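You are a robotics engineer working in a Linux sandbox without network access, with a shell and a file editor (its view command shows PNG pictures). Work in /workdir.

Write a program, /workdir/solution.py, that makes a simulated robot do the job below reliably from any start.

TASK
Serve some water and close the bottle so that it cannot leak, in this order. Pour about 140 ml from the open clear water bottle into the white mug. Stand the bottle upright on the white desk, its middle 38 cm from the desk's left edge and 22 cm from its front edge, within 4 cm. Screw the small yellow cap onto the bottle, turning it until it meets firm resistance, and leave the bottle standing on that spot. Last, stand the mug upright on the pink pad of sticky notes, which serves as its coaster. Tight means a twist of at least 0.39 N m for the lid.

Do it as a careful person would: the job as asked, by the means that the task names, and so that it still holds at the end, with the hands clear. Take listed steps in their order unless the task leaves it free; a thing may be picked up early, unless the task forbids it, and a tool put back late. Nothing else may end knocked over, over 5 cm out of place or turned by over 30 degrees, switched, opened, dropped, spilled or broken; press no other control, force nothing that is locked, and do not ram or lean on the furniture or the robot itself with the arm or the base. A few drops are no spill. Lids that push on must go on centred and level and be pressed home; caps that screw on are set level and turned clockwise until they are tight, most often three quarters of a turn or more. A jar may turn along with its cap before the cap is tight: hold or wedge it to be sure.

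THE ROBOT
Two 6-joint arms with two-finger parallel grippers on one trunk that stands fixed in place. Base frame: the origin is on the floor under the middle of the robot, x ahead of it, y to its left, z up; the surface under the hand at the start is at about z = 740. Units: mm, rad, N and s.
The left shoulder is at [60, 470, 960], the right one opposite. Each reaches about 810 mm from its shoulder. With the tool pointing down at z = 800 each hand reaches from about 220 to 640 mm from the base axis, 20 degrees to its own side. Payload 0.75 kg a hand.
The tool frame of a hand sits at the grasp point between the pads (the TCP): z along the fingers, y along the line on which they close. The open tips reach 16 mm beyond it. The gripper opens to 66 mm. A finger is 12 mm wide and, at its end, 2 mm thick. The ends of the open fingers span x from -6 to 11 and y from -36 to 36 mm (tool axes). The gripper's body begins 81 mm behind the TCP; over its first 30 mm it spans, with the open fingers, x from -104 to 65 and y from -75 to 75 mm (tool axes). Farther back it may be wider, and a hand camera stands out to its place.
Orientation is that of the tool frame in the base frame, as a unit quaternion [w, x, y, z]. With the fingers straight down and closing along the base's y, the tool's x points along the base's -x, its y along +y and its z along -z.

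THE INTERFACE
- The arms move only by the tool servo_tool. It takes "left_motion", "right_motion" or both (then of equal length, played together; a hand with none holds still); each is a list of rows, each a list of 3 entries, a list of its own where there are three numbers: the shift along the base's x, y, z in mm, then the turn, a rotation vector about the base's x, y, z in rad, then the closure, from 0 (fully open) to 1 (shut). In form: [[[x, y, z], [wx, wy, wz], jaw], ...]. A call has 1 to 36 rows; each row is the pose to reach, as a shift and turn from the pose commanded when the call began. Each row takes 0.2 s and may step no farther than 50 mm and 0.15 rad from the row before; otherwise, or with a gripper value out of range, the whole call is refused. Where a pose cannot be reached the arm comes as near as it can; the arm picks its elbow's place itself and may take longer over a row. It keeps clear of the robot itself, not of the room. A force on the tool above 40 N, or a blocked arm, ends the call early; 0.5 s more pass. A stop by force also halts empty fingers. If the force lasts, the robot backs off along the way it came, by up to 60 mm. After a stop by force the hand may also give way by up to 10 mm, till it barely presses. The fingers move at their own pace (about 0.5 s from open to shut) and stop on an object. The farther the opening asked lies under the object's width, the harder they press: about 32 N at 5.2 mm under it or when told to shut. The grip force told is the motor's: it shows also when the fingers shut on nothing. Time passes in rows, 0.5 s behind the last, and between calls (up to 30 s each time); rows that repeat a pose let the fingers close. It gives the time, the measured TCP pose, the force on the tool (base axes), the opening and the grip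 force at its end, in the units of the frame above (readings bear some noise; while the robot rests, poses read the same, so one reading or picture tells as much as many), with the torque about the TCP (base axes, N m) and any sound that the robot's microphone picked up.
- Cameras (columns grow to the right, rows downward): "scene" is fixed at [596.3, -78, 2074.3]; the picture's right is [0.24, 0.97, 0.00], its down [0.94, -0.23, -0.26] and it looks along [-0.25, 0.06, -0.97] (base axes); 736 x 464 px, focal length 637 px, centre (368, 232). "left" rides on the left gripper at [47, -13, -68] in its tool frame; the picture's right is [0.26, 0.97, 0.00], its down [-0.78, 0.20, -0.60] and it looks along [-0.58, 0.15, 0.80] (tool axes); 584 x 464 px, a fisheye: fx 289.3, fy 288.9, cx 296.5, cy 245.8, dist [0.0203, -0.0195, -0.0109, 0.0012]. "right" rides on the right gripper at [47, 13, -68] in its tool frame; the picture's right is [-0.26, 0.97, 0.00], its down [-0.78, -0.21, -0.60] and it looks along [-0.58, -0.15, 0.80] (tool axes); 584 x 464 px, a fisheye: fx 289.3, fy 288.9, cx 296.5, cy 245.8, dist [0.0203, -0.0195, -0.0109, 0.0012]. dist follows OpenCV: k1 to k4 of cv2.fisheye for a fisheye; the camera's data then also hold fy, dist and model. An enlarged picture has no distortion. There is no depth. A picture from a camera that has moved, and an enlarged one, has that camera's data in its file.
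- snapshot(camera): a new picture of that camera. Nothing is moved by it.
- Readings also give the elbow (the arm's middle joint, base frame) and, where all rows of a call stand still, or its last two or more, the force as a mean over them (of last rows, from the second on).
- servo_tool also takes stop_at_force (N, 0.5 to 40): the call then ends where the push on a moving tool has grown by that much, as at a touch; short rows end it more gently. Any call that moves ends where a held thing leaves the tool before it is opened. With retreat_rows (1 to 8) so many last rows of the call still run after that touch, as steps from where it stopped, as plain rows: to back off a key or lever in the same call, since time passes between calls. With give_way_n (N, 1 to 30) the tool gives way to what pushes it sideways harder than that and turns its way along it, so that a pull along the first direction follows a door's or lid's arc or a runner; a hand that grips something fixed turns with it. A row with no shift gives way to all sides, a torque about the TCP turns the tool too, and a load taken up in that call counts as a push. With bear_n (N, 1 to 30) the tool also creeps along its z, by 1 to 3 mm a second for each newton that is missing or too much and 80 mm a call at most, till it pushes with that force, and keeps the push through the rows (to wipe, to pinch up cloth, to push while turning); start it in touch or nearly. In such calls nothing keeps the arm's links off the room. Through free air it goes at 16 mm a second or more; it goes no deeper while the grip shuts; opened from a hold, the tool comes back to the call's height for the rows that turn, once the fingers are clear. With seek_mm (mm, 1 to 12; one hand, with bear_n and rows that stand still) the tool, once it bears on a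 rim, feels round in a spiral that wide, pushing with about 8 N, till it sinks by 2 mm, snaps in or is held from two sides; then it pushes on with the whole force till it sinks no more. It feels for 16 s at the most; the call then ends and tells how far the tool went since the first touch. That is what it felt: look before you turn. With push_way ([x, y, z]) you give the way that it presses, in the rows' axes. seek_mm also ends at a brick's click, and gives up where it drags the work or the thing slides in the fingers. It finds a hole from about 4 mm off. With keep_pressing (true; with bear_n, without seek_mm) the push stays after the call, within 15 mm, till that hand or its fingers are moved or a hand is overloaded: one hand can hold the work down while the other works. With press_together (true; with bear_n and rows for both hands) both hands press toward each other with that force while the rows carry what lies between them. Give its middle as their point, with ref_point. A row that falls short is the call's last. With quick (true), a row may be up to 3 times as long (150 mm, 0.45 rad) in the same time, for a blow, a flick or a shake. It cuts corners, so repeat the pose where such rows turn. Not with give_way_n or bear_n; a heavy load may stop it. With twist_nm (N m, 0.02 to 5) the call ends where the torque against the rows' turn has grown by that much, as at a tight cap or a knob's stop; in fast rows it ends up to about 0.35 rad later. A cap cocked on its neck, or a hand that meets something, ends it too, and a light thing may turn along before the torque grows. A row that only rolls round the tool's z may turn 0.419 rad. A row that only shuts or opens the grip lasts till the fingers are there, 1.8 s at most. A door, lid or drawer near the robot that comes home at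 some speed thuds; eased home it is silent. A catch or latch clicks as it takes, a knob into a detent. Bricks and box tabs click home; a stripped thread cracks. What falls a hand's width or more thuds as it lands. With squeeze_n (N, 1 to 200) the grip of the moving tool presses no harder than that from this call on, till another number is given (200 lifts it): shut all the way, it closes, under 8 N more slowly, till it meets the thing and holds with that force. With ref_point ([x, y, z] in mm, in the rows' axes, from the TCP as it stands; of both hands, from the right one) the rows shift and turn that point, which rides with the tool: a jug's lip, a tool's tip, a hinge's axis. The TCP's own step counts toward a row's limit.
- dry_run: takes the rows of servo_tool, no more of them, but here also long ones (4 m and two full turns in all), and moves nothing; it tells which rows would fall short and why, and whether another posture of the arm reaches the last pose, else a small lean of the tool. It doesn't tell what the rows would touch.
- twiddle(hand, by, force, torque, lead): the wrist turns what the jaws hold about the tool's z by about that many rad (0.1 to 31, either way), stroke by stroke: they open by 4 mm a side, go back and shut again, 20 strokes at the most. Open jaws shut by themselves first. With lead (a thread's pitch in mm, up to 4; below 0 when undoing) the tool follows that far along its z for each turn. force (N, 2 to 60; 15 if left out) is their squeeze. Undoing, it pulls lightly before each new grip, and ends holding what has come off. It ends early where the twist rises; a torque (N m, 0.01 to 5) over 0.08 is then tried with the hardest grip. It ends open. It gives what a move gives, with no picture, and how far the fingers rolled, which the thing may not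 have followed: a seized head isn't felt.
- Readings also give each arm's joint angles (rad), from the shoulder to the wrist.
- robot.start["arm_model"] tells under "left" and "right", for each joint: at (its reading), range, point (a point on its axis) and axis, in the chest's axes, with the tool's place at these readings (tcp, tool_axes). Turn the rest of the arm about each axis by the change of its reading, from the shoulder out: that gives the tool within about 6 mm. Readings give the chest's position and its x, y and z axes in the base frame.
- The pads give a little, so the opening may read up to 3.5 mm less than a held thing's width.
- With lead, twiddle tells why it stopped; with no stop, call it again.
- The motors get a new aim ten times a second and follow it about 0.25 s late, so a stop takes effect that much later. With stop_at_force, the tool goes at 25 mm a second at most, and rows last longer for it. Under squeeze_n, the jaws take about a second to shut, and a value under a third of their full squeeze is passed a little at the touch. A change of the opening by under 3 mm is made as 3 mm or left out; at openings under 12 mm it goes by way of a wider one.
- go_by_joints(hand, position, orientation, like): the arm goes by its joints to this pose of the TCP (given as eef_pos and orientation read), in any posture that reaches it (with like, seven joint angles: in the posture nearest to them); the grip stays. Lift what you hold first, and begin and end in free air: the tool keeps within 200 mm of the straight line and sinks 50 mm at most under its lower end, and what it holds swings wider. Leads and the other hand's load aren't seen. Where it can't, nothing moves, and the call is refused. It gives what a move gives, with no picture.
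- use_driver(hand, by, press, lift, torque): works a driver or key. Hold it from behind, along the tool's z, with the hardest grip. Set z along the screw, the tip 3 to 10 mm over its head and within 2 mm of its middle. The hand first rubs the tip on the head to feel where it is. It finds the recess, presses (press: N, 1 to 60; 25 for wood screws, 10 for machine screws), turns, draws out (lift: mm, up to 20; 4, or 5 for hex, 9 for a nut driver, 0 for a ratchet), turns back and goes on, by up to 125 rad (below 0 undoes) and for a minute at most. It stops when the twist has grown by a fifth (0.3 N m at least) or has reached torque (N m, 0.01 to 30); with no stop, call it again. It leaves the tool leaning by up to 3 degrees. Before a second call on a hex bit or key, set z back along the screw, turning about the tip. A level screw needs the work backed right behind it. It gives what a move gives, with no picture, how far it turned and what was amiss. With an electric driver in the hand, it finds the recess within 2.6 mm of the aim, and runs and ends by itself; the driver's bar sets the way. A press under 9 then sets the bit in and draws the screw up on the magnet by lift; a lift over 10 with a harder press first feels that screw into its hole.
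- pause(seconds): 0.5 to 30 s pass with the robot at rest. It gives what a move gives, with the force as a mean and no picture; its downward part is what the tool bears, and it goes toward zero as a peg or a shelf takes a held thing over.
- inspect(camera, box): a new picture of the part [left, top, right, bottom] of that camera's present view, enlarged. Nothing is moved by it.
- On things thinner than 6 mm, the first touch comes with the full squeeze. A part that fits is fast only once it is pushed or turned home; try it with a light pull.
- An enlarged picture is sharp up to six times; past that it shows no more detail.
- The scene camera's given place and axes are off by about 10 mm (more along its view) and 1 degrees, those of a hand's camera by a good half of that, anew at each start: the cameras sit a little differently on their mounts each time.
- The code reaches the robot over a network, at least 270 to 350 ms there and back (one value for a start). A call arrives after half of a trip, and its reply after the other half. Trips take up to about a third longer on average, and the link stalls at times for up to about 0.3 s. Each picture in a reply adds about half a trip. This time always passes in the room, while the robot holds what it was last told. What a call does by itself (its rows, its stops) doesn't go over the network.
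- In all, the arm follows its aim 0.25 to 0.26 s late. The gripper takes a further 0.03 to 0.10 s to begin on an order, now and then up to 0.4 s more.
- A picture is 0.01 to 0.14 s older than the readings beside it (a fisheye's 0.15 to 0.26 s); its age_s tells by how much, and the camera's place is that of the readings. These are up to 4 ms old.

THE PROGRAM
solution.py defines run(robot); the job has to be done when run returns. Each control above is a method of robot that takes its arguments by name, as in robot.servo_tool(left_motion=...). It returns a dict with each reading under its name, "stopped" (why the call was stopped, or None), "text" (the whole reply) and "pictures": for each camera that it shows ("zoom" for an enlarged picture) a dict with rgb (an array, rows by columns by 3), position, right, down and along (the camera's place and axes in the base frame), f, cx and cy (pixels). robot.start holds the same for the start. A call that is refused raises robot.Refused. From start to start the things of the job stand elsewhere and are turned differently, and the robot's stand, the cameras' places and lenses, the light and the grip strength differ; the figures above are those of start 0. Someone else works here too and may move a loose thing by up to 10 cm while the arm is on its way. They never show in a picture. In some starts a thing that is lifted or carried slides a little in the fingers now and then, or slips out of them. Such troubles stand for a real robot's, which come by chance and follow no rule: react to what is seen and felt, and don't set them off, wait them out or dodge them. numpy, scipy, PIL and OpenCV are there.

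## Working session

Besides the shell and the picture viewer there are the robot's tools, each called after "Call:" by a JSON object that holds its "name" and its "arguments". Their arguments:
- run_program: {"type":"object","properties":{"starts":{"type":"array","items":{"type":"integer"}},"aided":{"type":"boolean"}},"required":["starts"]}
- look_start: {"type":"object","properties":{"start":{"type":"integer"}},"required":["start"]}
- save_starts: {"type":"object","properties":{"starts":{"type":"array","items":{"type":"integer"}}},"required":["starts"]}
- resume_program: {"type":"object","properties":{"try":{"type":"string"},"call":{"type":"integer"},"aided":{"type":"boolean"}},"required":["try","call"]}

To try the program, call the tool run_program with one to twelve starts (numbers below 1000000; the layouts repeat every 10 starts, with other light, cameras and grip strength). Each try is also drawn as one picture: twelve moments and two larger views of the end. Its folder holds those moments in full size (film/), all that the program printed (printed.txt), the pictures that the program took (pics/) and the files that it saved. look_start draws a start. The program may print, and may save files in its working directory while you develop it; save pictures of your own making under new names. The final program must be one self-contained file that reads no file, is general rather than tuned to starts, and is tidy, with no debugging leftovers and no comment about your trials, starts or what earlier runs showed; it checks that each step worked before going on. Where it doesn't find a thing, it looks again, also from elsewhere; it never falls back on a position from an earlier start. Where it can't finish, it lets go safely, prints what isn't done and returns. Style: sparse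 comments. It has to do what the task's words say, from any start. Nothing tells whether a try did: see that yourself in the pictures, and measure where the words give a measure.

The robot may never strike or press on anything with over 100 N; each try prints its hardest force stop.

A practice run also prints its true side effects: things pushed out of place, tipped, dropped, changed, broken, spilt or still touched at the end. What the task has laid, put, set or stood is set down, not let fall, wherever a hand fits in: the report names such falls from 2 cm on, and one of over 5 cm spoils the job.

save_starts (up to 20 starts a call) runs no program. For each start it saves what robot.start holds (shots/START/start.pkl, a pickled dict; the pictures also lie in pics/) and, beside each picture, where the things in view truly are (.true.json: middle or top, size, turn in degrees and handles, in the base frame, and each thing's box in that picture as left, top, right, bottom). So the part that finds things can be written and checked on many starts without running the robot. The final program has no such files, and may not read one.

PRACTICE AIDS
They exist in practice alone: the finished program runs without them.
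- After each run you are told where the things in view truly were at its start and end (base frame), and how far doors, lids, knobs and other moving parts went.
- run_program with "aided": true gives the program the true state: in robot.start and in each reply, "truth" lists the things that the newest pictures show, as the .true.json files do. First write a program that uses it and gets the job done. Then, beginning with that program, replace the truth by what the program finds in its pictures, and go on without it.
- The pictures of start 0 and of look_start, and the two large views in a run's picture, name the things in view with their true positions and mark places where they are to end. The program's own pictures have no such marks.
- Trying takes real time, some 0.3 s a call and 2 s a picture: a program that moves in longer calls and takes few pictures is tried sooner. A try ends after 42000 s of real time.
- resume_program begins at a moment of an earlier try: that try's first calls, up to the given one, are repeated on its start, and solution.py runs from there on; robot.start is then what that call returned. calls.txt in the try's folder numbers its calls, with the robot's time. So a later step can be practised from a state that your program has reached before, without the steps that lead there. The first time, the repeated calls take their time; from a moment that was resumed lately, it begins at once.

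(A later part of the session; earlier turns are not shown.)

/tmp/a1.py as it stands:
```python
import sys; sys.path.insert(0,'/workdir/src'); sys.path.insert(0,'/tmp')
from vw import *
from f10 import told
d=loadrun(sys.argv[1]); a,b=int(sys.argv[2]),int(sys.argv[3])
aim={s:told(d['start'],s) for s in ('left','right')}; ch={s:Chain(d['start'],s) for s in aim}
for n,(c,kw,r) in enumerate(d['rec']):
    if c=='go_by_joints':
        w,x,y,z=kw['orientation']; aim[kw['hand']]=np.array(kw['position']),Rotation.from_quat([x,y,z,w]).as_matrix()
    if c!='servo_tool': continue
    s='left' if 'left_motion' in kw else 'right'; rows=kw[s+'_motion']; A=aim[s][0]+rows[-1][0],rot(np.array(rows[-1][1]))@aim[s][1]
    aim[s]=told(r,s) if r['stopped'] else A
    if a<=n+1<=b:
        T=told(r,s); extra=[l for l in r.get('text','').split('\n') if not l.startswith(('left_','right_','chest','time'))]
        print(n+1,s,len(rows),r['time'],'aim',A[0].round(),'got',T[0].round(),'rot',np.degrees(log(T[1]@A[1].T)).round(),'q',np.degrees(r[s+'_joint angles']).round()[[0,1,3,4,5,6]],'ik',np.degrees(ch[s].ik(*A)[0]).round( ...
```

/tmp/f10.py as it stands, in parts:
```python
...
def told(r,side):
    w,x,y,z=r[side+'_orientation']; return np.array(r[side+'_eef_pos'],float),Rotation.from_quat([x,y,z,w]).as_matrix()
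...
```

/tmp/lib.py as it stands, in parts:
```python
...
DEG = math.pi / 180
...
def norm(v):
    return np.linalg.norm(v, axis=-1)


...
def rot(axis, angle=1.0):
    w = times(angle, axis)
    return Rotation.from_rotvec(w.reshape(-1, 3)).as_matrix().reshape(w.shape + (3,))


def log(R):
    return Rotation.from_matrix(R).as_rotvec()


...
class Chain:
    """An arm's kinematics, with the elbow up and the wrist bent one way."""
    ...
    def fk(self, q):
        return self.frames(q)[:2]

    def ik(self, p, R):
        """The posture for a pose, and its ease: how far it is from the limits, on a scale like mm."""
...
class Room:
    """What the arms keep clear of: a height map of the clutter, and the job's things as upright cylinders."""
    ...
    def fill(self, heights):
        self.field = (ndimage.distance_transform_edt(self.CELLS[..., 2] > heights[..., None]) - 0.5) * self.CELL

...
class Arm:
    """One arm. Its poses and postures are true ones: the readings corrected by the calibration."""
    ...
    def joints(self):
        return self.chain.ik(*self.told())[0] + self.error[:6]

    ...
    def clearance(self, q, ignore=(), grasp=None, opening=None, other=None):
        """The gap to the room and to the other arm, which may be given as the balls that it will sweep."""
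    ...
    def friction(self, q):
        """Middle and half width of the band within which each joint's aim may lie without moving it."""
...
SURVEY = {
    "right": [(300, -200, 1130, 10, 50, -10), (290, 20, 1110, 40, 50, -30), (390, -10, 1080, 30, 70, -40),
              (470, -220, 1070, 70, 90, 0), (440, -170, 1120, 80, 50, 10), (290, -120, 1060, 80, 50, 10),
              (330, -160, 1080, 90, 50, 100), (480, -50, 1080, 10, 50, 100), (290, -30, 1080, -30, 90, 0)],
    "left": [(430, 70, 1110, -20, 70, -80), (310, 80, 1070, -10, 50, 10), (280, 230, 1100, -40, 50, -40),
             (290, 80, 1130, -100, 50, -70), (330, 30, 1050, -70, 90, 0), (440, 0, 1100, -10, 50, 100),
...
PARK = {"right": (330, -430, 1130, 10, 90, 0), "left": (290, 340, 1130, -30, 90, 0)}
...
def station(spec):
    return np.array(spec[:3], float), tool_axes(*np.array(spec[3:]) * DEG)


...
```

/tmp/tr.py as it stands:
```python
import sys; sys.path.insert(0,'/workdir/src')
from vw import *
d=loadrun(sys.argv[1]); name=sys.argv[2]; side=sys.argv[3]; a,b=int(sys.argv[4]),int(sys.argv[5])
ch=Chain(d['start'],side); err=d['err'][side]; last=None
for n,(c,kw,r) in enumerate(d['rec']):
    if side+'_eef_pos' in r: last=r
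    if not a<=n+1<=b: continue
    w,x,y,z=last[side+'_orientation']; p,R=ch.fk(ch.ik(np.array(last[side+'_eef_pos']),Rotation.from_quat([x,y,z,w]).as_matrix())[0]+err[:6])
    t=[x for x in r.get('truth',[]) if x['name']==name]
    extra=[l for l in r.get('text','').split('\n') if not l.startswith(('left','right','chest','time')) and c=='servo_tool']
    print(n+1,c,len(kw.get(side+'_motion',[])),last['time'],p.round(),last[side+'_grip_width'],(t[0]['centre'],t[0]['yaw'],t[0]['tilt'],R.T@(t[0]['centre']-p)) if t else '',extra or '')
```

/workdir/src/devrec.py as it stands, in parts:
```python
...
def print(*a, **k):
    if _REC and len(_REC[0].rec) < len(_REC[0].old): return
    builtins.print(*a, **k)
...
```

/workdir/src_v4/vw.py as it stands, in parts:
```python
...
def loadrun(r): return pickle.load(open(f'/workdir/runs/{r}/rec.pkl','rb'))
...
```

```bash
cd /workdir && cat runs/022_start26/printed.txt | cut -c1-220
```

```text
[0] == finding the things 0.0
[42] calibration 0.6741376291367537 5711
[42] bottle [ 508.8  -165.51  938.56] 0.52
[42] mug [306.32 -38.01 833.66] 0.62
[42] cap [ 305.23 -189.62  744.7 ] 0.6
[42] handle 0.24382748 165
[42] pad [344.   152.   748.01] goal [ 424.9  -130.    738.01]
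[42] == pouring 89.2
[44] look right bottle [ 528.41 -164.6   933.16] [19.61  0.91 -5.4 ] 0.72 True
[46] look right bottle [ 509.03 -164.54  939.96] [ 0.22 -0.19  1.4 ] 0.72 True
[54] took bottle 56.0 [0.74 0.99 0.15] 4.154972425358636 -0.25881904510252074
[58] look left mug [308.14 -38.46 833.66] [ 1.82 -0.44  0.  ] 0.81 False
[59] gauge [308.3  -38.46 833.66] 0.81 15.5 0.002 142.6
[63]   ring [-0.6 -1.6  2.8] 0.53 0.47 [  -0.     -0.   -118.25]
[63] gauge [308.3  -38.46 833.66] 0.83 23.0 0.002 148.8
[63] tilt 49.4 0.0 [ 0.24 -0.44  0.94]
[65]   ring [-0.   -2.    1.76] 0.5 0.34 [   0.36    0.   -120.21]
[65] gauge [308.14 -38.3  833.66] 0.84 42.0 0.002 150.5
[65] tilt 53.8 0.0 [-0.31 -0.68  1.06]
[67]   ring [-0.16 -2.16 -0.32] 0.54 0.22 [   0.36    0.   -121.09]
[67] gauge [308.3  -38.46 833.66] 0.84 29.5 0.003 152.1
[67] tilt 57.9 0.0 [-0.44 -0.37  0.73]
[69]   ring [-0.16 -2.56 -5.8 ] 0.7 0.11 [   0.46    0.   -120.99]
[69] gauge [308.3  -38.22 833.66] 0.85 18.5 0.003 153.8
[69] tilt 61.7 0.0 [ 0.21 -0.28  0.93]
[71]   ring [ 0.52 -2.   -3.2 ] 0.78 0.01 [   0.55    0.   -119.99]
[71] gauge [308.3  -38.22 833.66] 0.85 16.0 0.003 155.4
[71] tilt 65.3 0.0 [ 0.72 -0.94  0.4 ]
[73]   ring [-0.24 -1.76 -6.32] 0.72 0.08 [   0.24    0.   -119.92]
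[73] gauge [308.3  -38.14 833.66] 0.85 29.0 0.003 157.0
[73] tilt 68.6 0.0 [ 0.3  -0.25  0.63]
[75]   ring [ 0.24 -1.4  -0.2 ] 0.55 0.16 [   0.38    0.   -119.15]
[75] gauge [308.3  -38.3  833.66] 0.84 14.0 0.003 158.6
[75] tilt 71.8 0.0 [ 0.2  -0.81  0.31]
[77]   ring [ 0.   -1.84  1.52] 0.55 0.24 [   0.24    0.   -119.1 ]
[77] gauge [308.38 -38.3  833.66] 0.84 10.5 0.003 160.3
[77] tilt 74.3 0.0 [ 0.66 -0.72  0.03]
[79]   ring [ -0.72   3.72 -29.4 ] 0.57 0.28 [   0.24    0.   -119.64]
[79] gauge [308.38 -38.22 833.66] 0.84 32.5 0.003 161.9
[79] tilt 76.3 0.0 [ 0.52 -0.59  0.17]
[81]   ring [  0.2    3.72 -20.4 ] 0.59 0.32 [   0.67    0.   -114.62]
[81] gauge [308.14 -38.3  833.66] 0.82 18.0 0.003 163.5
[81] tilt 77.9 0.0 [-0.05 -1.58 -0.74]
[83]   ring [ 0.6  -2.44 12.16] 0.55 0.35 [   0.55    0.   -108.83]
[83] gauge [308.38 -38.06 833.66] 0.83 40.5 0.004 165.2
[83] tilt 79.4 0.0 [ 0.19 -1.28 -0.4 ]
[85]   ring [-0.   -2.16  3.72] 0.55 0.39 [   0.19    0.   -115.22]
[85] gauge [308.54 -38.06 833.66] 0.83 15.5 0.003 166.8
[85] tilt 80.7 0.0 [ 0.56 -0.94  0.01]
[87]   ring [ 0.16 -1.68  3.52] 0.55 0.41 [   0.19    0.   -117.39]
[87] gauge [308.3  -38.3  833.66] 0.81 19.0 0.002 168.4
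[87] tilt 81.9 0.0 [ 0.34 -1.01  0.51]
[89]   ring [ 0.16 -1.72 -1.32] 0.54 0.44 [   0.1     0.   -119.55]
[89] gauge [308.38 -38.22 833.66] 0.83 27.5 0.003 170.1
[89] tilt 82.9 0.0 [-0.56 -0.37 -1.  ]
[91]   ring [ 0.   -1.44 -1.12] 0.53 0.46 [   0.      0.   -118.67]
[91] gauge [308.38 -38.22 833.66] 0.83 18.0 0.002 171.9
[91] tilt 83.9 0.0 [ 0.15 -1.15  0.05]
[93]   ring [ 0.   -1.24 -0.68] 0.54 0.48 [   0.      0.   -117.89]
[93] gauge [308.14 -38.3  833.66] 0.84 35.5 0.002 173.5
[93] tilt 84.9 0.0 [ 0.01 -1.43 -0.7 ]
[95]   ring [ 0.16 -1.4  -0.44] 0.53 0.5 [   0.      0.   -117.42]
[95] gauge [308.46 -38.22 833.66] 0.84 49.5 0.003 175.1
[95] tilt 85.9 0.0 [-0.24 -1.   -0.09]
[97]   ring [-0.16 -1.16  0.32] 0.54 0.53 [  -0.1     0.   -117.11]
[97] gauge [308.38 -38.3  833.66] 0.85 88.5 0.003 176.8
[97] tilt 86.9 0.0 [-0.17 -0.92 -0.83]
[99]   ring [-0.16 -1.68 -0.04] 0.53 0.55 [  -0.      0.   -117.33]
[99] gauge [308.38 -38.3  833.66] 0.84 11.5 0.002 178.4
[99] tilt 87.9 0.0 [ 0.04 -0.67 -0.42]
[101]   ring [-0.  -2.   0.4] 0.52 0.56 [   0.1     0.   -117.31]
[101] gauge [308.14 -38.46 833.66] 0.83 85.5 0.018 180.0
[101] tilt 88.9 9.75 [0.16 0.7  1.42]
[103]   ring [ 0.  -1.4 -0.6] 0.52 0.58 [   0.1     0.   -117.59]
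[103] gauge [308.54 -38.3  833.66] 0.84 80.5 0.025 181.7
[103] tilt 89.9 29.25 [0.28 0.29 1.79]
[105]   ring [-0.   -1.16 -0.08] 0.52 0.58 [   0.1     0.   -117.17]
[105] gauge [308.3  -38.46 833.66] 0.84 75.0 0.045 183.3
[105] tilt 90.9 50.699999999999996 [-0.2  -0.58  2.12]
[107]   ring [ 0.16 -1.2  -0.2 ] 0.53 0.6 [   0.1     0.   -117.11]
[107] gauge [308.38 -38.22 833.66] 0.84 72.0 0.057 185.0
[107] tilt 91.9 62.4 [ 0.13 -0.5   2.6 ]
[109]   ring [-0.   -0.84 -0.32] 0.52 0.61 [  -0.      0.   -116.97]
[109] gauge [308.3  -38.3  833.66] 0.83 67.0 0.058 186.6
[109] tilt 92.9 81.89999999999999 [-0.52  0.17  2.58]
[111]   ring [-0.24 -1.08  0.08] 0.52 0.62 [  -0.      0.   -116.75]
[111] gauge [308.3  -38.14 833.66] 0.83 62.5 0.057 188.2
[111] tilt 93.8 99.45 [-0.43 -0.61  2.69]
[113]   ring [ 0.16 -1.08  0.32] 0.52 0.63 [   0.14    0.   -116.8 ]
[113] gauge [308.38 -38.22 833.66] 0.83 58.0 0.055 189.9
[113] tilt 94.4 117.0 [-0.35 -1.21  2.08]
[115]   ring [-0.   -1.08 -0.08] 0.52 0.63 [   0.05    0.   -117.03]
[115] gauge [308.54 -38.3  833.66] 0.83 52.0 0.041 191.5
[115] tilt 94.7 140.4 [-0.42 -0.65  2.99]
[118]   ring [ 0.16 -1.84  2.92] 0.55 0.36 [   0.05    0.   -116.97]
[118] gauge [308.38 -38.3  833.66] 0.84 53.5 0.068 195.8
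The mug holds about 135 ml.
[119] == standing the bottle 200.5
[122] lowered 41 [-0.19 -0.6  42.91] [ 0.08 -0.37 -0.19] [-6.9, -9.8, 6.4]
[123] lowered 32 [ 0.51  0.12 32.51] [ 0.01 -0.26 -0.24] [-6.4, -7.5, 8.2]
[124] lowered 23 [ 0.13 -0.96 24.21] [ 0.06 -0.36 -0.2 ] [-6.9, -7.5, 9.7]
[125] lowered 14 [ 0.52 -0.92 15.29] [ 0.02 -0.4  -0.24] [-6.1, -8.3, 9.1]
[126] lowered 5 [ 0.79 -1.18  5.58] [-0.04 -0.46 -0.43] [-6.2, -7.2, 9.4]
[127] lowered -4 [2.24 0.51 1.14] [ 0.42 -0.95 -0.01] [-5.9, -5.9, 11.4]
[131] look right bottle [ 441.03 -126.85  937.75] [15.87  3.5  -0.16] 0.67 True
[131] == closing the bottle 223.3
[133] look right cap [ 305.51 -187.42  744.7 ] [0.28 2.2  0.  ] 0.91 False
[135] look right cap [ 305.49 -187.19  744.7 ] [-0.01  0.23  0.  ] 0.86 False
[140] took cap 30.8 [-0.44  0.16 -1.42] 68.82581798534056 -1.0
[144] look left bottle [ 428.26 -133.21  939.31] [ 2.74 -1.67  1.4 ] 0.66 True
[146] look left bottle [ 428.71 -150.39  935.35] [  0.43 -18.82  -2.56] 0.7 True
[150] took bottle 56.3 [-0.26 -1.04 -0.96] -93.7154187420238 -0.25881904510252074
[154] align [-0.6  -0.32  1.36] 0.87 [-1.44 -1.16  0.  ] 0.43
[160] seated [0. 0. 0.] [ 0.83  1.   -0.1 ]
[162] turn 60 0.08 None [0.   0.8  0.71] [0.05, -0.07, 0.06] 55.7
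[163] turn 120 0.06 None [0.13 0.53 0.71] [0.13, -0.17, 0.12] 55.7
[164] turn 180 0.09 None [0.35 0.36 0.6 ] [-0.02, -0.05, 0.08] 55.7
[165] turn 240 0.03 None [0.55 0.17 0.36] [0.0, -0.01, 0.12] 55.7
[166] turn 253 -0.27 stopped in row 5 (right hand): the torque grew by the amount asked; the commanded pose is now the measured one [0.47 0.22 0.15] [-0.25, 0.01, -0.02] 55.7
[167] turn 257 0.51 None [ 0.82 -0.13  0.49] [0.1, -0.04, -0.04] 55.7
[168] turn 261 0.56 None [0.75 0.02 1.07] [0.1, -0.06, -0.17] 55.4
[168] == letting go of the bottle 312.4
[182] find bottle [ 426.22 -130.12  939.21] 0.5863537982586894
[183] == standing the mug on the pad 350.3
[185] look left mug [307.64 -37.94 833.66] [-0.5   0.52  0.  ] 0.8 False
[187] look left mug [307.51 -38.48 833.66] [-0.13 -0.54  0.  ] 0.67 False
[195] took mug 5.6 [-0.32  0.92  5.54] -80.0 -0.9659258262890683
[198] pad [344.   152.   748.01] [344.   152.   748.01]
[200] lowered 38 [-0.34  0.24 44.92] [ 0.1  -0.14 -0.66] [-0.3, -3.0, 3.1]
[201] lowered 29 [ 1.18  1.52 36.61] [ 0.06 -0.46 -0.33] [2.3, -0.6, 3.8]
[202] lowered 20 [-0.    2.12 27.25] [ 0.05 -0.44 -0.47] [2.4, -2.5, 3.2]
[203] lowered 11 [ 0.22  1.74 18.9 ] [ 0.03 -0.43 -0.5 ] [0.9, -2.4, 2.6]
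[204] lowered 2 [0.42 1.22 9.33] [ 0.1  -0.42 -0.4 ] [1.3, -2.5, 3.4]
[205] lowered -7 [1.35 0.47 3.93] [-0.17 -0.58 -0.55] [0.3, -1.5, 7.4]
[206] lowered -16 [ 4.32 -1.24  1.81] [-0.72 -1.39 -0.74] [1.7, 0.3, 17.3]
[210] look left mug [347.92 152.63 843.01] [ 1.47 -0.71  0.  ] 0.62 False
[211] == clearing the hands 395.5
[221] find bottle [ 426.36 -129.98  939.73] 0.5966591576735178
Done.
```

```bash
cd /workdir && python3 /tmp/a1.py 022_start21 153 192 | cut -c1-330; python3 /tmp/tr.py 022_start21 'water bottle' right 160 176 | cut -c1-200; cat /tmp/f10.py
```

```text
153 left 6 282.4 aim [410. -93. 852.] got [410. -89. 843.] rot [1. 0. 0.] q [ 72.  59.  65. -94.  55. 120.] ik [ 72.  58.  64. -94.  55. 120.] ["left joints allow a turn about the tool's z of: [5.061, -0.873]"]
154 right 36 290.7 aim [ 417. -170. 1061.] got [ 415. -172. 1054.] rot [-1.  1. -1.] q [  40.   18.   67.   -1.   90. -133.] ik [  40.   18.   66.   -1.   90. -133.] ["right joints allow a turn about the tool's z of: [5.236, -0.698]"]
155 right 10 293.6 aim [ 399.  -92. 1028.] got [ 398.  -94. 1021.] rot [-1.  1. -0.] q [  48.   26.   60.   -1.   88. -166.] ik [  49.   26.   60.   -1.   88. -167.] ["right joints allow a turn about the tool's z of: [5.934, 0.0]"]
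156 right 6 295.7 aim [402. -93. 988.] got [400. -94. 982.] rot [-1.  1.  0.] q [  48.   30.   61.   -1.   88. -166.] ik [  48.   31.   60.   -1.   88. -166.] ["right joints allow a turn about the tool's z of: [5.934, -0.175]"]
158 right 7 298.6 aim [431. -79. 987.] got [428. -80. 978.] rot [-1.  1. -0.] q [  47.   39.   47.   -1.   93. -168.] ik [  47.   39.   45.   -1.   94. -168.] ["right joints allow a turn about the tool's z of: [5.934, 0.0]"]
159 right 2 299.9 aim [433. -75. 987.] got [431. -77. 980.] rot [-1.  1.  0.] q [  47.   39.   46.   -1.   93. -168.] ik [  47.   39.   45.   -1.   93. -168.] ["right joints allow a turn about the tool's z of: [5.934, 0.0]"]
160 right 2 301.1 aim [429. -79. 987.] got [428. -80. 980.] rot [-1.  1.  0.] q [  47.   39.   46.   -1.   95. -168.] ik [  47.   39.   45.   -0.   94. -168.] ["right joints allow a turn about the tool's z of: [5.934, 0.0]"]
161 right 2 302.4 aim [431. -79. 987.] got [428. -79. 980.] rot [-1.  1.  0.] q [  47.   39.   46.   -1.   94. -168.] ik [  47.   39.   45.   -1.   94. -168.] ["right joints allow a turn about the tool's z of: [5.934, 0.0]"]
162 right 2 303.7 aim [431. -78. 987.] got [429. -78. 980.] rot [-1.  1. -0.] q [  47.   39.   46.   -1.   94. -168.] ik [  47.   39.   45.   -1.   94. -168.] ["right joints allow a turn about the tool's z of: [5.934, 0.0]"]
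163 right 9 306.4 aim [430. -79. 986.] got [429. -80. 964.] rot [-2.  2. -0.] q [  47.   39.   50.   -1.   90. -168.] ik [  47.   36.   50.   -1.   90. -168.] ["right joints allow a turn about the tool's z of: [5.934, 0.0]"]
164 right 6 308.5 aim [430. -79. 986.] got [430. -80. 964.] rot [-2.  2. -0.] q [  47.   39.   50.   -1.   90. -168.] ik [  47.   36.   50.   -1.   90. -168.] ["right joints allow a turn about the tool's z of: [5.934, 0.0]"]
165 right 16 313.8 aim [431. -85. 982.] got [428. -83. 964.] rot [-2.  1. 13.] q [  47.   38.   51.   -1.   90. -120.] ik [  46.   36.   51.   -1.   90. -108.] ["right joints allow a turn about the tool's z of: [5.061, -0.873]", 'stopped in row 15 (right hand): the torque grew by the amount asked; the commanded pose is now the m
166 right 1 314.9 aim [433. -82. 971.] got [429. -83. 966.] rot [-1.  1.  1.] q [  47.   38.   51.   -1.   90. -116.] ik [  46.   38.   50.   -1.   90. -116.] ["right joints allow a turn about the tool's z of: [5.061, -1.047]"]
167 right 15 320.0 aim [430. -86. 987.] got [428. -85. 967.] rot [-3.  2.  1.] q [ 47.  38.  51.  -2.  91. -56.] ik [ 46.  35.  52.  -1.  89. -56.] ["right joints allow a turn about the tool's z of: [4.014, -2.094]"]
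168 right 15 323.9 aim [424. -83. 986.] got [423. -84. 973.] rot [-4.  2.  1.] q [48. 38. 49. -2. 93.  4.] ik [47. 34. 53. -1. 89.  4.] ["right joints allow a turn about the tool's z of: [2.967, -3.142]"]
169 right 15 327.9 aim [425. -79. 969.] got [423. -79. 971.] rot [-2.  2.  1.] q [47. 40. 47. -1. 95. 64.] ik [47. 37. 52. -1. 89. 65.] ["right joints allow a turn about the tool's z of: [1.92, -4.189]"]
170 right 15 330.3 aim [427. -77. 969.] got [424. -78. 971.] rot [-2.  2. 38.] q [47. 40. 46. -0. 95. 86.] ik [ 47.  38.  50.  -1.  90. 125.] ["right joints allow a turn about the tool's z of: [1.571, -4.538]", 'stopped in row 7 (right hand): the torque grew by the amount asked; the commanded pose is now the measured one']
171 right 2 332.1 aim [424. -79. 986.] got [421. -78. 971.] rot [-2.  1.  3.] q [48. 37. 52. -1. 89. 88.] ik [47. 35. 52. -1. 89. 91.] ["right joints allow a turn about the tool's z of: [1.396, -4.538]", 'stopped in row 2 (right hand): the torque grew by the amount asked; the commanded pose is now the measured one']
172 right 2 333.4 aim [428. -78. 969.] got [423. -78. 971.] rot [-0.  0.  2.] q [47. 37. 52. -1. 89. 90.] ik [47. 38. 51. -1. 89. 92.] ["right joints allow a turn about the tool's z of: [1.396, -4.538]"]
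173 right 1 334.6 aim [429. -78. 969.] got [423. -78. 971.] rot [-0.  0.  2.] q [47. 37. 52. -1. 89. 94.] ik [47. 38. 51. -1. 89. 96.] ["right joints allow a turn about the tool's z of: [1.396, -4.712]"]
174 right 1 335.7 aim [429. -78. 968.] got [424. -77. 971.] rot [0. 0. 2.] q [47. 37. 52. -1. 89. 98.] ik [ 47.  38.  51.  -1.  89. 100.] ["right joints allow a turn about the tool's z of: [1.222, -4.712]"]
175 right 2 337.0 aim [425. -77. 987.] got [424. -77. 971.] rot [-2.  1.  0.] q [47. 37. 52. -1. 89. 97.] ik [47. 35. 52. -1. 89. 98.] ["right joints allow a turn about the tool's z of: [1.222, -4.712]"]
176 right 3 338.7 aim [425. -77. 987.] got [425. -76. 972.] rot [-2.  1. -0.] q [47. 37. 52. -1. 89. 98.] ik [47. 35. 52. -1. 89. 98.] ["right joints allow a turn about the tool's z of: [1.222, -4.712]"]
177 right 3 340.1 aim [ 426.  -75. 1000.] got [426. -75. 998.] rot [ 0. -0. -0.] q [47. 37. 47. -1. 93. 98.] ik [47. 37. 46. -1. 94. 98.] ["right joints allow a turn about the tool's z of: [1.222, -4.712]"]
178 right 19 345.1 aim [ 328. -435. 1131.] got [ 332. -431. 1138.] rot [ 1.  2. -0.] q [  8. -14.  91.   1. 104.  -4.] ik [  8. -17.  94.  -1. 101.  -4.] ["right joints allow a turn about the tool's z of: [2.967, -2.967]"]
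179 left 2 346.4 aim [414. -93. 873.] got [412. -89. 853.] rot [ 2.  1. -0.] q [ 72.  58.  65. -94.  55. 120.] ik [ 72.  56.  64. -94.  55. 120.] ["left joints allow a turn about the tool's z of: [5.061, -0.873]"]
180 left 3 348.1 aim [414. -93. 873.] got [412. -90. 856.] rot [2. 1. 0.] q [ 72.  58.  65. -94.  55. 120.] ik [ 72.  56.  64. -94.  55. 120.] ["left joints allow a turn about the tool's z of: [5.061, -0.873]"]
181 left 11 351.1 aim [ 413.  -89. 1037.] got [ 415.  -92. 1016.] rot [ 2.  1. -0.] q [ 72.  43.  61. -83.  56.  99.] ik [ 72.  41.  61. -83.  56. 100.] ["left joints allow a turn about the tool's z of: [4.712, -1.222]"]
182 left 20 356.0 aim [ 292.  339. 1134.] got [ 298.  335. 1144.] rot [ 0. -0.  1.] q [ 30. -16.  90.  -1. 103.   0.] ik [ 30. -18.  94.  -1. 101.  -1.] ["left joints allow a turn about the tool's z of: [2.967, -2.967]"]
183 right 16 360.1 aim [ 446. -168. 1122.] got [ 445. -169. 1126.] rot [-0.  2.  1.] q [ 26.   9.  75.  33.  73. -49.] ik [ 26.   7.  78.  33.  69. -51.] ["right joints allow a turn about the tool's z of: [3.84, -2.094]"]
185 right 13 364.2 aim [ 330. -162. 1086.] got [ 333. -161. 1084.] rot [0. 1. 0.] q [ 34.  -7. 102.  37.  63.  31.] ik [ 34.  -8. 103.  36.  62.  32.] ["right joints allow a turn about the tool's z of: [2.443, -3.491]"]
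187 right 19 369.4 aim [ 393.   -8. 1085.] got [ 394.   -7. 1091.] rot [-0.  2. -0.] q [ 57.  39.  27.  -8.  96. -17.] ik [ 58.  34.  37. -10.  89. -16.] ["right joints allow a turn about the tool's z of: [3.316, -2.618]"]
189 right 19 371.8 aim [ 328. -434. 1131.] got [ 392.  -12. 1113.] rot [  1. -19.  60.] q [ 57.  43.  14.  -7. 104. -18.] ik [  8. -17.  94.  -1. 101.  -3.] ['right hand out of reach, approached as far as the arm can: row 1 (row 1: the arm is stretched; short by 5.0 mm and 0.0 rad)', "right joints allow a turn about the tool's z
190 right 31 372.9 aim [ 330. -433. 1131.] got [ 392.  -12. 1113.] rot [  1. -19.  60.] q [ 56.  44.  13.  -7. 104. -18.] ik [  8. -17.  94.  -1. 100.  -3.] ['right hand out of reach, approached as far as the arm can: row 1 (row 1: the arm is stretched; short by 42.0 mm and 0.105 rad)', "right joints allow a turn about the tool'
191 left 18 377.6 aim [422.  70. 972.] got [424.  71. 983.] rot [0. 0. 1.] q [48. 38. 47. -1. 93. -2.] ik [48. 38. 50. -1. 89. -3.] ["left joints allow a turn about the tool's z of: [2.967, -2.967]"]
160 servo_tool 2 301.1 [424. -80. 985.] 30.7 ([426.0, -83.0, 847.0], -51.0, 0, array([  1.75,   4.41, 137.82])) 
161 servo_tool 2 302.4 [424. -80. 985.] 30.7 ([426.0, -83.0, 847.0], -51.0, 0, array([  0.7 ,   4.07, 137.92])) 
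162 servo_tool 2 303.7 [425. -78. 985.] 30.7 ([426.0, -83.0, 847.0], -51.0, 0, array([ -2.1 ,   5.28, 137.68])) 
163 servo_tool 9 306.4 [426. -79. 969.] 30.7 ([426.0, -83.0, 847.0], -51.0, 1, array([ -2.51,   3.69, 121.88])) 
164 servo_tool 6 308.5 [426. -79. 969.] 30.3 ([426.0, -83.0, 847.0], -51.0, 1, array([ -2.59,   3.63, 121.88])) 
165 servo_tool 16 313.8 [424. -83. 969.] 30.3 ([424.0, -84.0, 847.0], -51.0, 0, array([  0.31,   1.31, 121.64])) ['stopped in row 15 (right hand): the torque grew by the amount asked; the commanded po
166 servo_tool 1 314.9 [425. -83. 971.] 30.3 ([425.0, -84.0, 849.0], -51.0, 0, array([ -0.33,   1.01, 121.91])) 
167 servo_tool 15 320.0 [424. -85. 972.] 30.3 ([426.0, -84.0, 851.0], -51.0, 0, array([ -3.3 ,  -1.67, 120.66])) 
168 servo_tool 15 323.9 [419. -84. 978.] 30.3 ([426.0, -86.0, 858.0], -51.0, 1, array([ -6.38,  -3.45, 120.24])) 
169 servo_tool 15 327.9 [419. -79. 976.] 30.3 ([425.0, -86.0, 856.0], -51.0, 1, array([-10.37,  -1.19, 119.72])) 
170 servo_tool 15 330.3 [420. -78. 976.] 30.3 ([423.0, -86.0, 856.0], -52.0, 2, array([ -9.74,  -0.33, 119.65])) ['stopped in row 7 (right hand): the torque grew by the amount asked; the commanded pos
171 servo_tool 2 332.1 [418. -78. 975.] 30.3 ([426.0, -84.0, 856.0], -53.0, 1, array([ -9.5 ,  -0.32, 119.54])) ['stopped in row 2 (right hand): the torque grew by the amount asked; the commanded pose
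172 servo_tool 2 333.4 [419. -78. 976.] 30.3 ([427.0, -84.0, 856.0], -54.0, 1, array([-10.35,  -0.3 , 119.76])) 
173 servo_tool 1 334.6 [420. -78. 976.] 30.3 ([427.0, -83.0, 856.0], -56.0, 1, array([ -9.61,  -0.18, 119.64])) 
174 servo_tool 1 335.7 [421. -77. 976.] 30.0 ([428.0, -83.0, 856.0], -56.0, 1, array([-10.34,  -0.75, 119.6 ])) 
175 servo_tool 2 337.0 [420. -77. 976.] 30.0 ([428.0, -83.0, 856.0], -56.0, 1, array([-10.24,  -0.73, 119.62])) 
176 servo_tool 3 338.7 [421. -76. 976.] 48.1 ([427.0, -83.0, 855.0], -56.0, 1, array([ -9.67,  -2.42, 121.38])) 
import sys; sys.path.insert(0,'/workdir/src')
from vw import *
def told(r,side):
    w,x,y,z=r[side+'_orientation']; return np.array(r[side+'_eef_pos'],float),Rotation.from_quat([x,y,z,w]).as_matrix()
def series(d,side):
    a=Arm.__new__(Arm); a.chain=ch=Chain(d['start'],side); a.load=0
    aim=told(d['start'],side); out=[]; qprev=ch.ik(*aim)[0]
    for n,(c,kw,r) in enumerate(d['rec']):
        if c=='go_by_joints' and kw['hand']==side:
            w,x,y,z=kw['orientation']; aim=np.array(kw['position']),Rotation.from_quat([x,y,z,w]).as_matrix()
        if c!='servo_tool' or side+'_motion' not in kw: continue
        rows=kw[side+'_motion']; P=np.array([aim[0]]+[aim[0]+x[0] for x in rows]); R=np.array([aim[1]]+[rot(np.array(x[1]))@aim[1] for x in rows])
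        A=ch.ik(P,R)[0]; aim=told(r,side) if r['stopped'] else (P[-1],R[-1]); q=ch.ik(*told(r,side))[0]
        step=np.diff(A,axis=0); way=np.zeros(6)
        for s in step: way=np.where(np.abs(s)>0.01*DEG,np.sign(s),way)
        held=r[side+'_grip_force']>5; w=r[side+'_grip_width']
        a.load=0 if not held else (0.3 if w>45 and side=='right' else 0.42 if w<12 else 0)
        mid,half=a.friction(q)
        out.append(dict(n=n+1,q=q,dq=q-qprev,way=way,lead=A[-1]-q,mid=mid,half=half,held=held,stopped=r['stopped'],rows=len(rows))); qprev=q
    return out
if __name__=='__main__':
  for run in sys.argv[1:]:
    d=loadrun(run)
    for side in ('right','left'):
        print(run,side)
        for o in series(d,side):
            m=(o['lead']-o['mid']-o['way']*o['half'])/DEG
            print(o['n'],o['rows'],int(o['held']),' '.join(f"{'+' if w>0 else '-' if w<0 else ' '}{abs(dq)/DEG:5.1f}:{x:5.2f} |" for w,dq,x in zip(o['way'],o['dq'],m)))
```

```bash
cd /workdir && cat src/vw.py; cat > /tmp/s1.py <<'E'
import sys; sys.path.insert(0,'/workdir/src'); sys.path.insert(0,'/tmp')
from vw import *
from f10 import told
from scipy.optimize import least_squares
def go(run):
    d=loadrun(run); rec=d['rec']
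    stops=[n for n,(c,kw,r) in enumerate(rec) if r.get('stopped') or 'out of reach' in r.get('text','')]
    print(run,'stops',[s+1 for s in stops][:10])
    for side in ('right','left'):
        a=Arm.__new__(Arm); a.chain=ch=Chain(d['start'],side); a.load=0
        aim=told(d['start'],side); items=[]
        for n,(c,kw,r) in enumerate(rec):
            if 'out of reach' in r.get('text',''): break
            if c=='go_by_joints' and kw['hand']==side:
                w,x,y,z=kw['orientation']; aim=np.array(kw['position']),Rotation.from_quat([x,y,z,w]).as_matrix()
            if c!='servo_tool': continue
            if side+'_motion' not in kw:
                if r['stopped']: print('  ',side,n+1,'other stopped; measured-aim',told(r,side)[0]-aim[0],np.degrees(log(aim[1].T@told(r,side)[1])))
                continue
            rows=kw[side+'_motion']; P=np.array([aim[0]]+[aim[0]+x[0] for x in rows]); R=np.array([aim[1]]+[rot(np.array(x[1]))@aim[1] for x in rows])
            A=ch.ik(P,R)[0]; T=told(r,side); q=ch.ik(*T)[0]
            if r['stopped']:
                k=int(r['stopped'].split('row ')[1].split()[0]) if 'row ' in r['stopped'] else len(rows)
                print('  ',side,n+1,'stopped; measured-aim',T[0]-P[k],np.degrees(log(R[k].T@T[1])))
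            aim=T if r['stopped'] else (P[-1],R[-1])
            way=np.zeros(6)
            for s in np.diff(A,axis=0): way=np.where(np.abs(s)>0.01*DEG,np.sign(s),way)
            held=r[side+'_grip_force']>5
            if not held and len(rows)>8:
                mid,half=a.friction(q); e=ch.fk(q+mid+way*half)
                items.append((n+1,e[0]-aim[0],np.degrees(log(aim[1].T@e[1]))))
        first=stops[0]+1 if stops else 1e9
        B=np.array([np.r_[i[1],i[2]] for i in items if i[0]<first])
        print('  ',side,'before',B.mean(0),B.std(0))
        for i in items:
            if i[0]>first: print('     ',*i)
for r in sys.argv[1:]: go(r)
E
python3 /tmp/s1.py 022_start21 022_start26 021_start20
```

```text
import sys,pickle,json,time; sys.path[:0]=['/tmp','/workdir','/workdir/src']
from lib import *
np.set_printoptions(precision=2, suppress=True, linewidth=190)
def mk(d):
    v=View.__new__(View); v.__dict__.update(d)
    if 'hidden' not in d: v.hidden=np.zeros(v.rgb.shape[:2],bool)
    return v
def loadrun(r): return pickle.load(open(f'/workdir/runs/{r}/rec.pkl','rb'))
def sheet(ims,cols,path='/tmp/a.png'):
    h=max(i.shape[0] for i in ims); w=max(i.shape[1] for i in ims); rows=-(-len(ims)//cols)
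    W=np.zeros((rows*h,cols*w,3),np.uint8)
    for k,i in enumerate(ims):
        if i.ndim==2: i=np.dstack([i]*3)
        W[k//cols*h:k//cols*h+i.shape[0],k%cols*w:k%cols*w+i.shape[1]]=np.clip(np.nan_to_num(i),0,255)
    cv2.imwrite(path,W[...,::-1])
def rgbat(v,P): return np.dstack([v.sample(v.rgb[...,c],P) for c in range(3)])
LAY={0:((574,-49),(449,32),-179,(283,219),(300,-140)),1:((468,-136),(394,56),-170,(305,196),(300,-140)),2:((581,-142),(377,-33),159,(398,156),(300,-190)),3:((596,-137),(352,38),-109,(448,153),(300,-190)),4:((606,-20),(399,115),-126,(330,268),(300,-90)),5:((582,-73),(377,25),-11,(416,201),(300,-140)),6:((503,-165),(302,-39),166,(337,152),(300,-190)),7:((561,-19),(334,120),-97,(498,224),(300,-140)),8:((611,-23),(349,129),-1,(452,261),(350,-90)),9:((624,-82),(537,151),31,(367,155),(350,-140))}
def lay(s):
    b,m,h,p,c=LAY[s%10]; return dict(ring=np.r_[b,938.4],rim=np.r_[m,833.45],handle=h*DEG,pad=np.r_[p,750.],cap=np.r_[c,746.5])
def truth(d,n,names=('water bottle','mug','lid','sticky notes')):
    for k in range(n,-1,-1):
        t=d['rec'][k][2].get('truth')
        if t: return {x['name']:(x['centre'],x.get('yaw'),x.get('tilt')) for x in t if x['name'] in names}
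def views(d): return [(n,mk(v)) for n,v in d['views']]
def label(im,t,size=300):
    im=cv2.resize(np.ascontiguousarray(im),(size*im.shape[1]//im.shape[0],size),interpolation=cv2.INTER_AREA); cv2.putText(im,str(t),(4,16),0,.55,(255,0,0),2); return im
022_start21 stops [165, 170, 171, 189, 190, 193, 195, 196, 197, 198]
   right 165 stopped; measured-aim [ -2.38   2.56 -18.57] [-1.58 -1.08 -8.73]
   right 170 stopped; measured-aim [-2.13 -0.06  1.76] [ 2.63  1.05 -6.25]
   right 171 stopped; measured-aim [ -2.47   1.11 -15.16] [ 2.06 -0.13 -3.06]
   right before [-0.68  0.41 -0.12 -0.07 -0.04  0.06] [1.2  0.9  2.76 0.27 0.19 0.14]
      178 [-1.86  1.46 12.95] [-1.32  0.47  0.17]
      183 [ 0.58  2.88 12.36] [-1.59 -0.07 -0.04]
      185 [-0.6   1.32 10.69] [-1.41  0.35  0.3 ]
      187 [-0.73  0.37 14.12] [-1.52  0.16  0.18]
   left 165 other stopped; measured-aim [-1.87  2.55 -9.53] [-0.22  0.57  0.44]
   left 170 other stopped; measured-aim [-1.77  0.35 -0.13] [-0.02 -0.13 -0.51]
   left 171 other stopped; measured-aim [ 1.13  2.55 -0.43] [-0.35  0.03  0.74]
   left before [ 0.32  0.59  1.78 -0.05 -0.08 -0.04] [1.61 1.91 5.42 0.43 0.24 0.22]
      181 [ 1.54 -0.22 17.79] [ 0.18 -0.8  -0.87]
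      182 [ 1.37 -0.38 16.65] [-0.18 -0.98 -0.49]
022_start26 stops [166]
   right 166 stopped; measured-aim [ 1.19 -0.63 -1.48] [ 0.39 -0.27 -6.77]
   right before [-0.26  0.06 -0.41 -0.01 -0.04  0.08] [0.56 0.88 1.09 0.17 0.15 0.13]
      172 [-1.21  0.52 10.45] [-1.06 -0.03 -1.09]
      177 [-0.22  1.54  9.04] [-1.42  0.09 -1.21]
      179 [ 0.61  1.69 10.71] [-1.62 -0.17 -1.16]
      181 [ 0.16  1.11 10.86] [-1.62 -0.34 -0.99]
      183 [ 1.26  1.48 10.85] [-1.23 -0.04 -0.77]
      216 [ 1.97  0.82 10.58] [-1.16 -0.21 -1.12]
      218 [ 1.69  1.2  10.91] [-1.61 -0.29 -0.91]
      220 [ 0.25  0.1  11.15] [-1.51 -0.1  -0.9 ]
      222 [ 0.07  1.58 10.6 ] [-1.25  0.07 -0.77]
   left 166 other stopped; measured-aim [ -1.8   1.8 -10.5] [ 0.38  0.88 -0.7 ]
   left before [ 0.08  0.49  2.12  0.01 -0.04  0.06] [1.04 1.53 5.66 0.48 0.35 0.28]
      175 [-1.01 -0.98  7.88] [ 0.54 -0.65  0.37]
      176 [0.19 0.07 8.97] [-0.16 -0.46  0.53]
      184 [-0.15 -0.5   9.34] [ 0.15 -0.96  0.62]
      215 [ 5.58 -2.86  4.65] [0.35 0.68 0.76]
021_start20 stops [170]
   right 170 stopped; measured-aim [ 0.65 -2.46 -7.36] [ 0.96 -0.46 -6.2 ]
   right before [-0.26  0.04  0.63 -0.03  0.07  0.02] [1.58 1.53 3.1  0.4  0.28 0.17]
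      179 [ 0.89  1.13 10.81] [-1.63  0.22 -1.55]
   left 170 other stopped; measured-aim [ -1.31   2.84 -12.02] [-0.47  0.75  0.66]
   left before [-0.77 -0.18  1.39 -0.01 -0.1  -0.06] [1.28 1.52 4.39 0.44 0.3  0.21]
      181 [-1.08 -2.26  7.06] [-0.19 -0.41 -0.73]
      182 [ 0.92 -0.57 13.18] [-0.38 -0.84 -0.53]
      207 [ 1.41 -3.37 -5.43] [ 0.33  1.83 -0.32]
```

```bash
cd /workdir && cat > /tmp/s2.py <<'E'
import sys; sys.path.insert(0,'/workdir/src'); sys.path.insert(0,'/tmp')
from vw import *
d=loadrun('022_start21')
for n in (165,189,193,195):
    r=d['rec'][n-1][2]; print(n,list(r.keys())); print(r['text']); print()
for s in ('left','right'):
    ch=Chain(d['start'],s)
    print(s,[round(float(ch.ik(*station(x))[1])) for x in SURVEY[s]+[PARK[s]]])
    print([round(float(ch.REACH-norm(station(x)[0]-station(x)[1][:,2]*ch.HAND-ch.shoulder))) for x in SURVEY[s]+[PARK[s]]])
E
python3 /tmp/s2.py; cat /tmp/f9.py 2>/dev/null | head -5
```

```text
165 ['stopped', 'text', 'time', 'left_eef_pos', 'left_orientation', 'left_contact_force', 'left_torque', 'left_grip_width', 'left_grip_force', 'left_joint angles', 'left_elbow', 'right_eef_pos', 'right_orientation', 'right_contact_force', 'right_torque', 'right_grip_width', 'right_grip_force', 'right_joint angles', 'right_elbow', "right joints allow a turn about the tool's z of", 'chest position', 'chest axes', 'stopped in row 15 (right hand)', 'truth', 'pictures']
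time: 313.8
left_eef_pos: [408.0, -90.8, 842.9]
left_orientation: [0.598, 0.1, 0.791, -0.079]
left_contact_force: [-2.5, 3.6, -0.2]
left_torque: [-0.04, -0.15, 0.17]
left_grip_width: 56.2
left_grip_force: 18.4
left_joint angles: [1.264, 1.026, 0.0, 1.134, -1.644, 0.953, 2.108]
left_elbow: [147.1, 195.9, 1063.8]
right_eef_pos: [428.1, -82.7, 963.8]
right_orientation: [-0.001, 0.993, -0.116, 0.009]
right_contact_force: [6.5, 6.9, 1.7]
right_torque: [-0.23, 0.09, -0.08]
right_grip_width: 30.3
right_grip_force: 31.6
right_joint angles: [0.817, 0.665, 0.0, 0.894, -0.016, 1.573, -2.094]
right_elbow: [218.9, -300.9, 1159.0]
right joints allow a turn about the tool's z of: [5.061, -0.873]
chest position: [0.0, 0.2, 960.1]
chest axes: [[1.0, 0.0, 0.0], [0.0, 1.0, 0.0], [0.0, 0.0, 1.0]]
stopped in row 15 (right hand): the torque grew by the amount asked; the commanded pose is now the measured one

189 ['stopped', 'text', 'time', 'left_eef_pos', 'left_orientation', 'left_contact_force', 'left_torque', 'left_grip_width', 'left_grip_force', 'left_joint angles', 'left_elbow', 'right_eef_pos', 'right_orientation', 'right_contact_force', 'right_torque', 'right_grip_width', 'right_grip_force', 'right_joint angles', 'right_elbow', 'right hand out of reach, approached as far as the arm can', "right joints allow a turn about the tool's z of", 'chest position', 'chest axes', 'truth', 'pictures']
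time: 371.8
left_eef_pos: [298.0, 335.8, 1144.2]
left_orientation: [0.019, 0.256, 0.966, 0.0]
left_contact_force: [9.0, -6.6, 6.0]
left_torque: [-0.08, -0.31, 0.06]
left_grip_width: 65.9
left_grip_force: 0.1
left_joint angles: [0.522, -0.272, 0.0, 1.578, -0.012, 1.801, 0.002]
left_elbow: [40.1, 481.9, 1264.8]
right_eef_pos: [391.9, -12.1, 1112.9]
right_orientation: [0.175, -0.578, 0.797, -0.001]
right_contact_force: [-5.8, -8.0, -2.7]
right_torque: [0.25, -0.23, -0.02]
right_grip_width: 48.1
right_grip_force: 0.1
right_joint angles: [0.988, 0.752, 0.0, 0.248, -0.127, 1.81, -0.319]
right_elbow: [197.0, -262.9, 1138.0]
right hand out of reach, approached as far as the arm can: row 1 (row 1: the arm is stretched; short by 5.0 mm and 0.0 rad)
right joints allow a turn about the tool's z of: [3.316, -2.618]
chest position: [0.0, 0.2, 960.1]
chest axes: [[1.0, 0.0, 0.0], [0.0, 1.0, 0.0], [0.0, 0.0, 1.0]]

193 ['stopped', 'text', 'time', 'left_eef_pos', 'left_orientation', 'left_contact_force', 'left_torque', 'left_grip_width', 'left_grip_force', 'left_joint angles', 'left_elbow', 'left hand out of reach, approached as far as the arm can', 'right_eef_pos', 'right_orientation', 'right_contact_force', 'right_torque', 'right_grip_width', 'right_grip_force', 'right_joint angles', 'right_elbow', "left joints allow a turn about the tool's z of", 'chest position', 'chest axes', 'truth', 'pictures']
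time: 379.3
left_eef_pos: [423.9, 70.4, 996.5]
left_orientation: [0.024, 0.422, 0.906, -0.006]
left_contact_force: [-7.8, 8.3, -9.1]
left_torque: [-0.13, -0.27, -0.06]
left_grip_width: 38.9
left_grip_force: 0.1
left_joint angles: [0.836, 0.67, 0.0, 0.775, -0.01, 1.648, -0.037]
left_elbow: [215.9, 297.0, 1157.9]
left hand out of reach, approached as far as the arm can: row 1 (row 1: the arm would meet the other arm; short by 4.0 mm and 0.0 rad)
right_eef_pos: [392.4, -11.5, 1113.0]
right_orientation: [0.176, -0.577, 0.797, 0.0]
right_contact_force: [-2.8, -4.7, -1.0]
right_torque: [0.3, -0.25, -0.01]
right_grip_width: 48.1
right_grip_force: 0.0
right_joint angles: [0.986, 0.764, 0.0, 0.223, -0.127, 1.819, -0.319]
right_elbow: [198.0, -261.1, 1135.1]
left joints allow a turn about the tool's z of: [2.967, -2.967]
chest position: [0.0, 0.2, 960.1]
chest axes: [[1.0, 0.0, 0.0], [0.0, 1.0, 0.0], [0.0, 0.0, 1.0]]

195 ['stopped', 'text', 'time', 'left_eef_pos', 'left_orientation', 'left_contact_force', 'left_torque', 'left_grip_width', 'left_grip_force', 'left_joint angles', 'left_elbow', 'left hand out of reach, approached as far as the arm can', 'right_eef_pos', 'right_orientation', 'right_contact_force', 'right_torque', 'right_grip_width', 'right_grip_force', 'right_joint angles', 'right_elbow', "left joints allow a turn about the tool's z of", 'chest position', 'chest axes', 'truth', 'pictures']
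time: 381.1
left_eef_pos: [423.9, 70.3, 997.1]
left_orientation: [0.025, 0.422, 0.906, -0.006]
left_contact_force: [-6.8, 9.5, -9.7]
left_torque: [-0.18, -0.28, -0.01]
left_grip_width: 38.9
left_grip_force: 0.1
left_joint angles: [0.836, 0.67, 0.0, 0.773, -0.009, 1.649, -0.037]
left_elbow: [215.9, 297.0, 1157.9]
left hand out of reach, approached as far as the arm can: row 1 (row 1: the arm would meet the other arm; short by 42.0 mm and 0.017 rad)
right_eef_pos: [392.4, -11.5, 1113.0]
right_orientation: [0.176, -0.577, 0.797, 0.0]
right_contact_force: [-3.6, -4.9, 0.2]
right_torque: [0.3, -0.23, 0.03]
right_grip_width: 48.1
right_grip_force: 0.1
right_joint angles: [0.986, 0.764, 0.0, 0.223, -0.127, 1.819, -0.319]
right_elbow: [198.0, -261.1, 1135.1]
left joints allow a turn about the tool's z of: [2.967, -2.967]
chest position: [0.0, 0.2, 960.1]
chest axes: [[1.0, 0.0, 0.0], [0.0, 1.0, 0.0], [0.0, 0.0, 1.0]]

left [9, 111, 82, 103, 8, 8, 85, 64, 111, 41]
[15, 137, 252, 119, 14, 14, 150, 227, 122, 151]
right [103, 75, 9, 28, 94, 75, 106, 35, 9, 41]
[183, 81, 15, 34, 100, 209, 181, 41, 15, 146]
import sys; sys.path.insert(0,'/workdir/src')
from vw import *
for s in range(10,21):
    d=loadrun(f'019_start{s}' if s<20 else '020_start20'); out=[]
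    for side in ('right','left'):
```

```bash
cd /workdir && cat > /tmp/s3.py <<'E'
import sys; sys.path.insert(0,'/workdir/src'); sys.path.insert(0,'/tmp')
from vw import *
class Rb: pass
def arms(d,n):
    rb=Rb(); rb.start=d['start']; rd=dict(d['start'])
    for c,kw,r in d['rec'][:n]: rd.update(r)
    room=Room(); room.fill(np.zeros(Room.CELLS.shape[:2])); room.desk=0
    L,R=[Arm(rb,rd,room,s) for s in ('left','right')]; L.other,R.other=R,L
    return L,R
for run in ('022_start21','022_start26','021_start20'):
  d=loadrun(run); out=[]
  for n,(c,kw,r) in enumerate(d['rec']):
    if c!='servo_tool': continue
    L,R=arms(d,n+1); g=float(L.clearance(L.joints()))
    if g<30 or 'other arm' in r['text']: out.append(f"{n+1}:{g:.0f}{'*' if 'other arm' in r['text'] else ''}")
  print(run,' '.join(out))
E
python3 /tmp/s3.py
```

```text
022_start21 156:26 174:30 175:29 176:26 191:2 193:-9* 195:-10* 196:-10* 197:-10* 198:-10* 199:-10* 200:-10* 201:-10* 202:-10* 203:-11 204:-14 205:-14* 206:-14* 208:-14* 210:-14* 211:-14* 212:-14* 213:-14* 214:-14* 215:-14* 216:-14* 217:-14* 218:-13 219:-13 220:-13* 221:-13* 223:-13* 225:-13* 226:-13* 227:-13* 228:-13* 229:-13* 230:-13* 231:-13* 232:-13* 233:-12 234:-12 235:-12* 236:-12* 238:-13* 240:-13* 241:-13* 242:-13* 243:-13* 244:-13* 245:-13* 246:-13* 247:-13* 248:-13 249:-13 250:-13* 251:-13* 253:-13* 255:-13* 256:-13* 257:-13* 258:-13* 259:-13* 260:-13* 261:-13* 262:-13* 263:-13 264:-13 265:-13* 266:-13* 268:-13* 270:-13* 271:-13* 272:-13* 273:-13* 274:-13* 275:-13* 276:-13* 277:-13* 278:-13 279:-13 280:-13* 281:-13 282:-29 283:-28* 284:-28* 285:-28* 287:-28* 289:-28* 290:-28* 291:-28* 292:-28* 293:-28* 294:-28* 295:-28* 296:-27 297:-27 298:-27 299:-26* 300:-26* 302:-26* 304:-26* 305:-26* 306:-26* 307:-26 308:-26 309:-26 310:-26 311:-26*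 312:-26* 314:-26* 316:-26* 317:-26* 318:-26* 319:-26 320:-26* 321:-26* 322:-26 323:-26 324:-26 325:-29 326:-29* 327:-29* 329:-29* 331:-29* 332:-29* 333:-29* 334:-29 335:-29 336:-29 337:-29 338:-29* 339:-29* 341:-29* 343:-29* 344:-29* 345:-29* 346:-26 347:-30 348:-30 349:-30 350:-26* 351:-24 353:-24 355:-26 356:-24 357:-26 358:-25 359:-25* 360:-26 361:-26 362:-26 363:-26 364:-26 365:-26* 366:-26* 367:-26 368:-26 369:-22* 370:-24 371:-25 373:-22 375:-22 376:-21 377:-22 378:-21 379:-23 380:-24 381:-24 382:-24 383:-24 384:-23 385:-10 386:-23 387:11 388:12 389:13 390:13 391:-16 392:-16 393:-16 394:-12 395:-12
022_start26 160:26 161:25 162:24 164:23 165:23 166:21 167:21 168:21 169:21 170:16
021_start20 153:20 154:29 158:27 159:22 160:24 161:23 162:22 163:23 164:21 165:21 167:18 168:20 170:29 171:29 172:26 173:25 174:23 175:21 176:21 177:20
```

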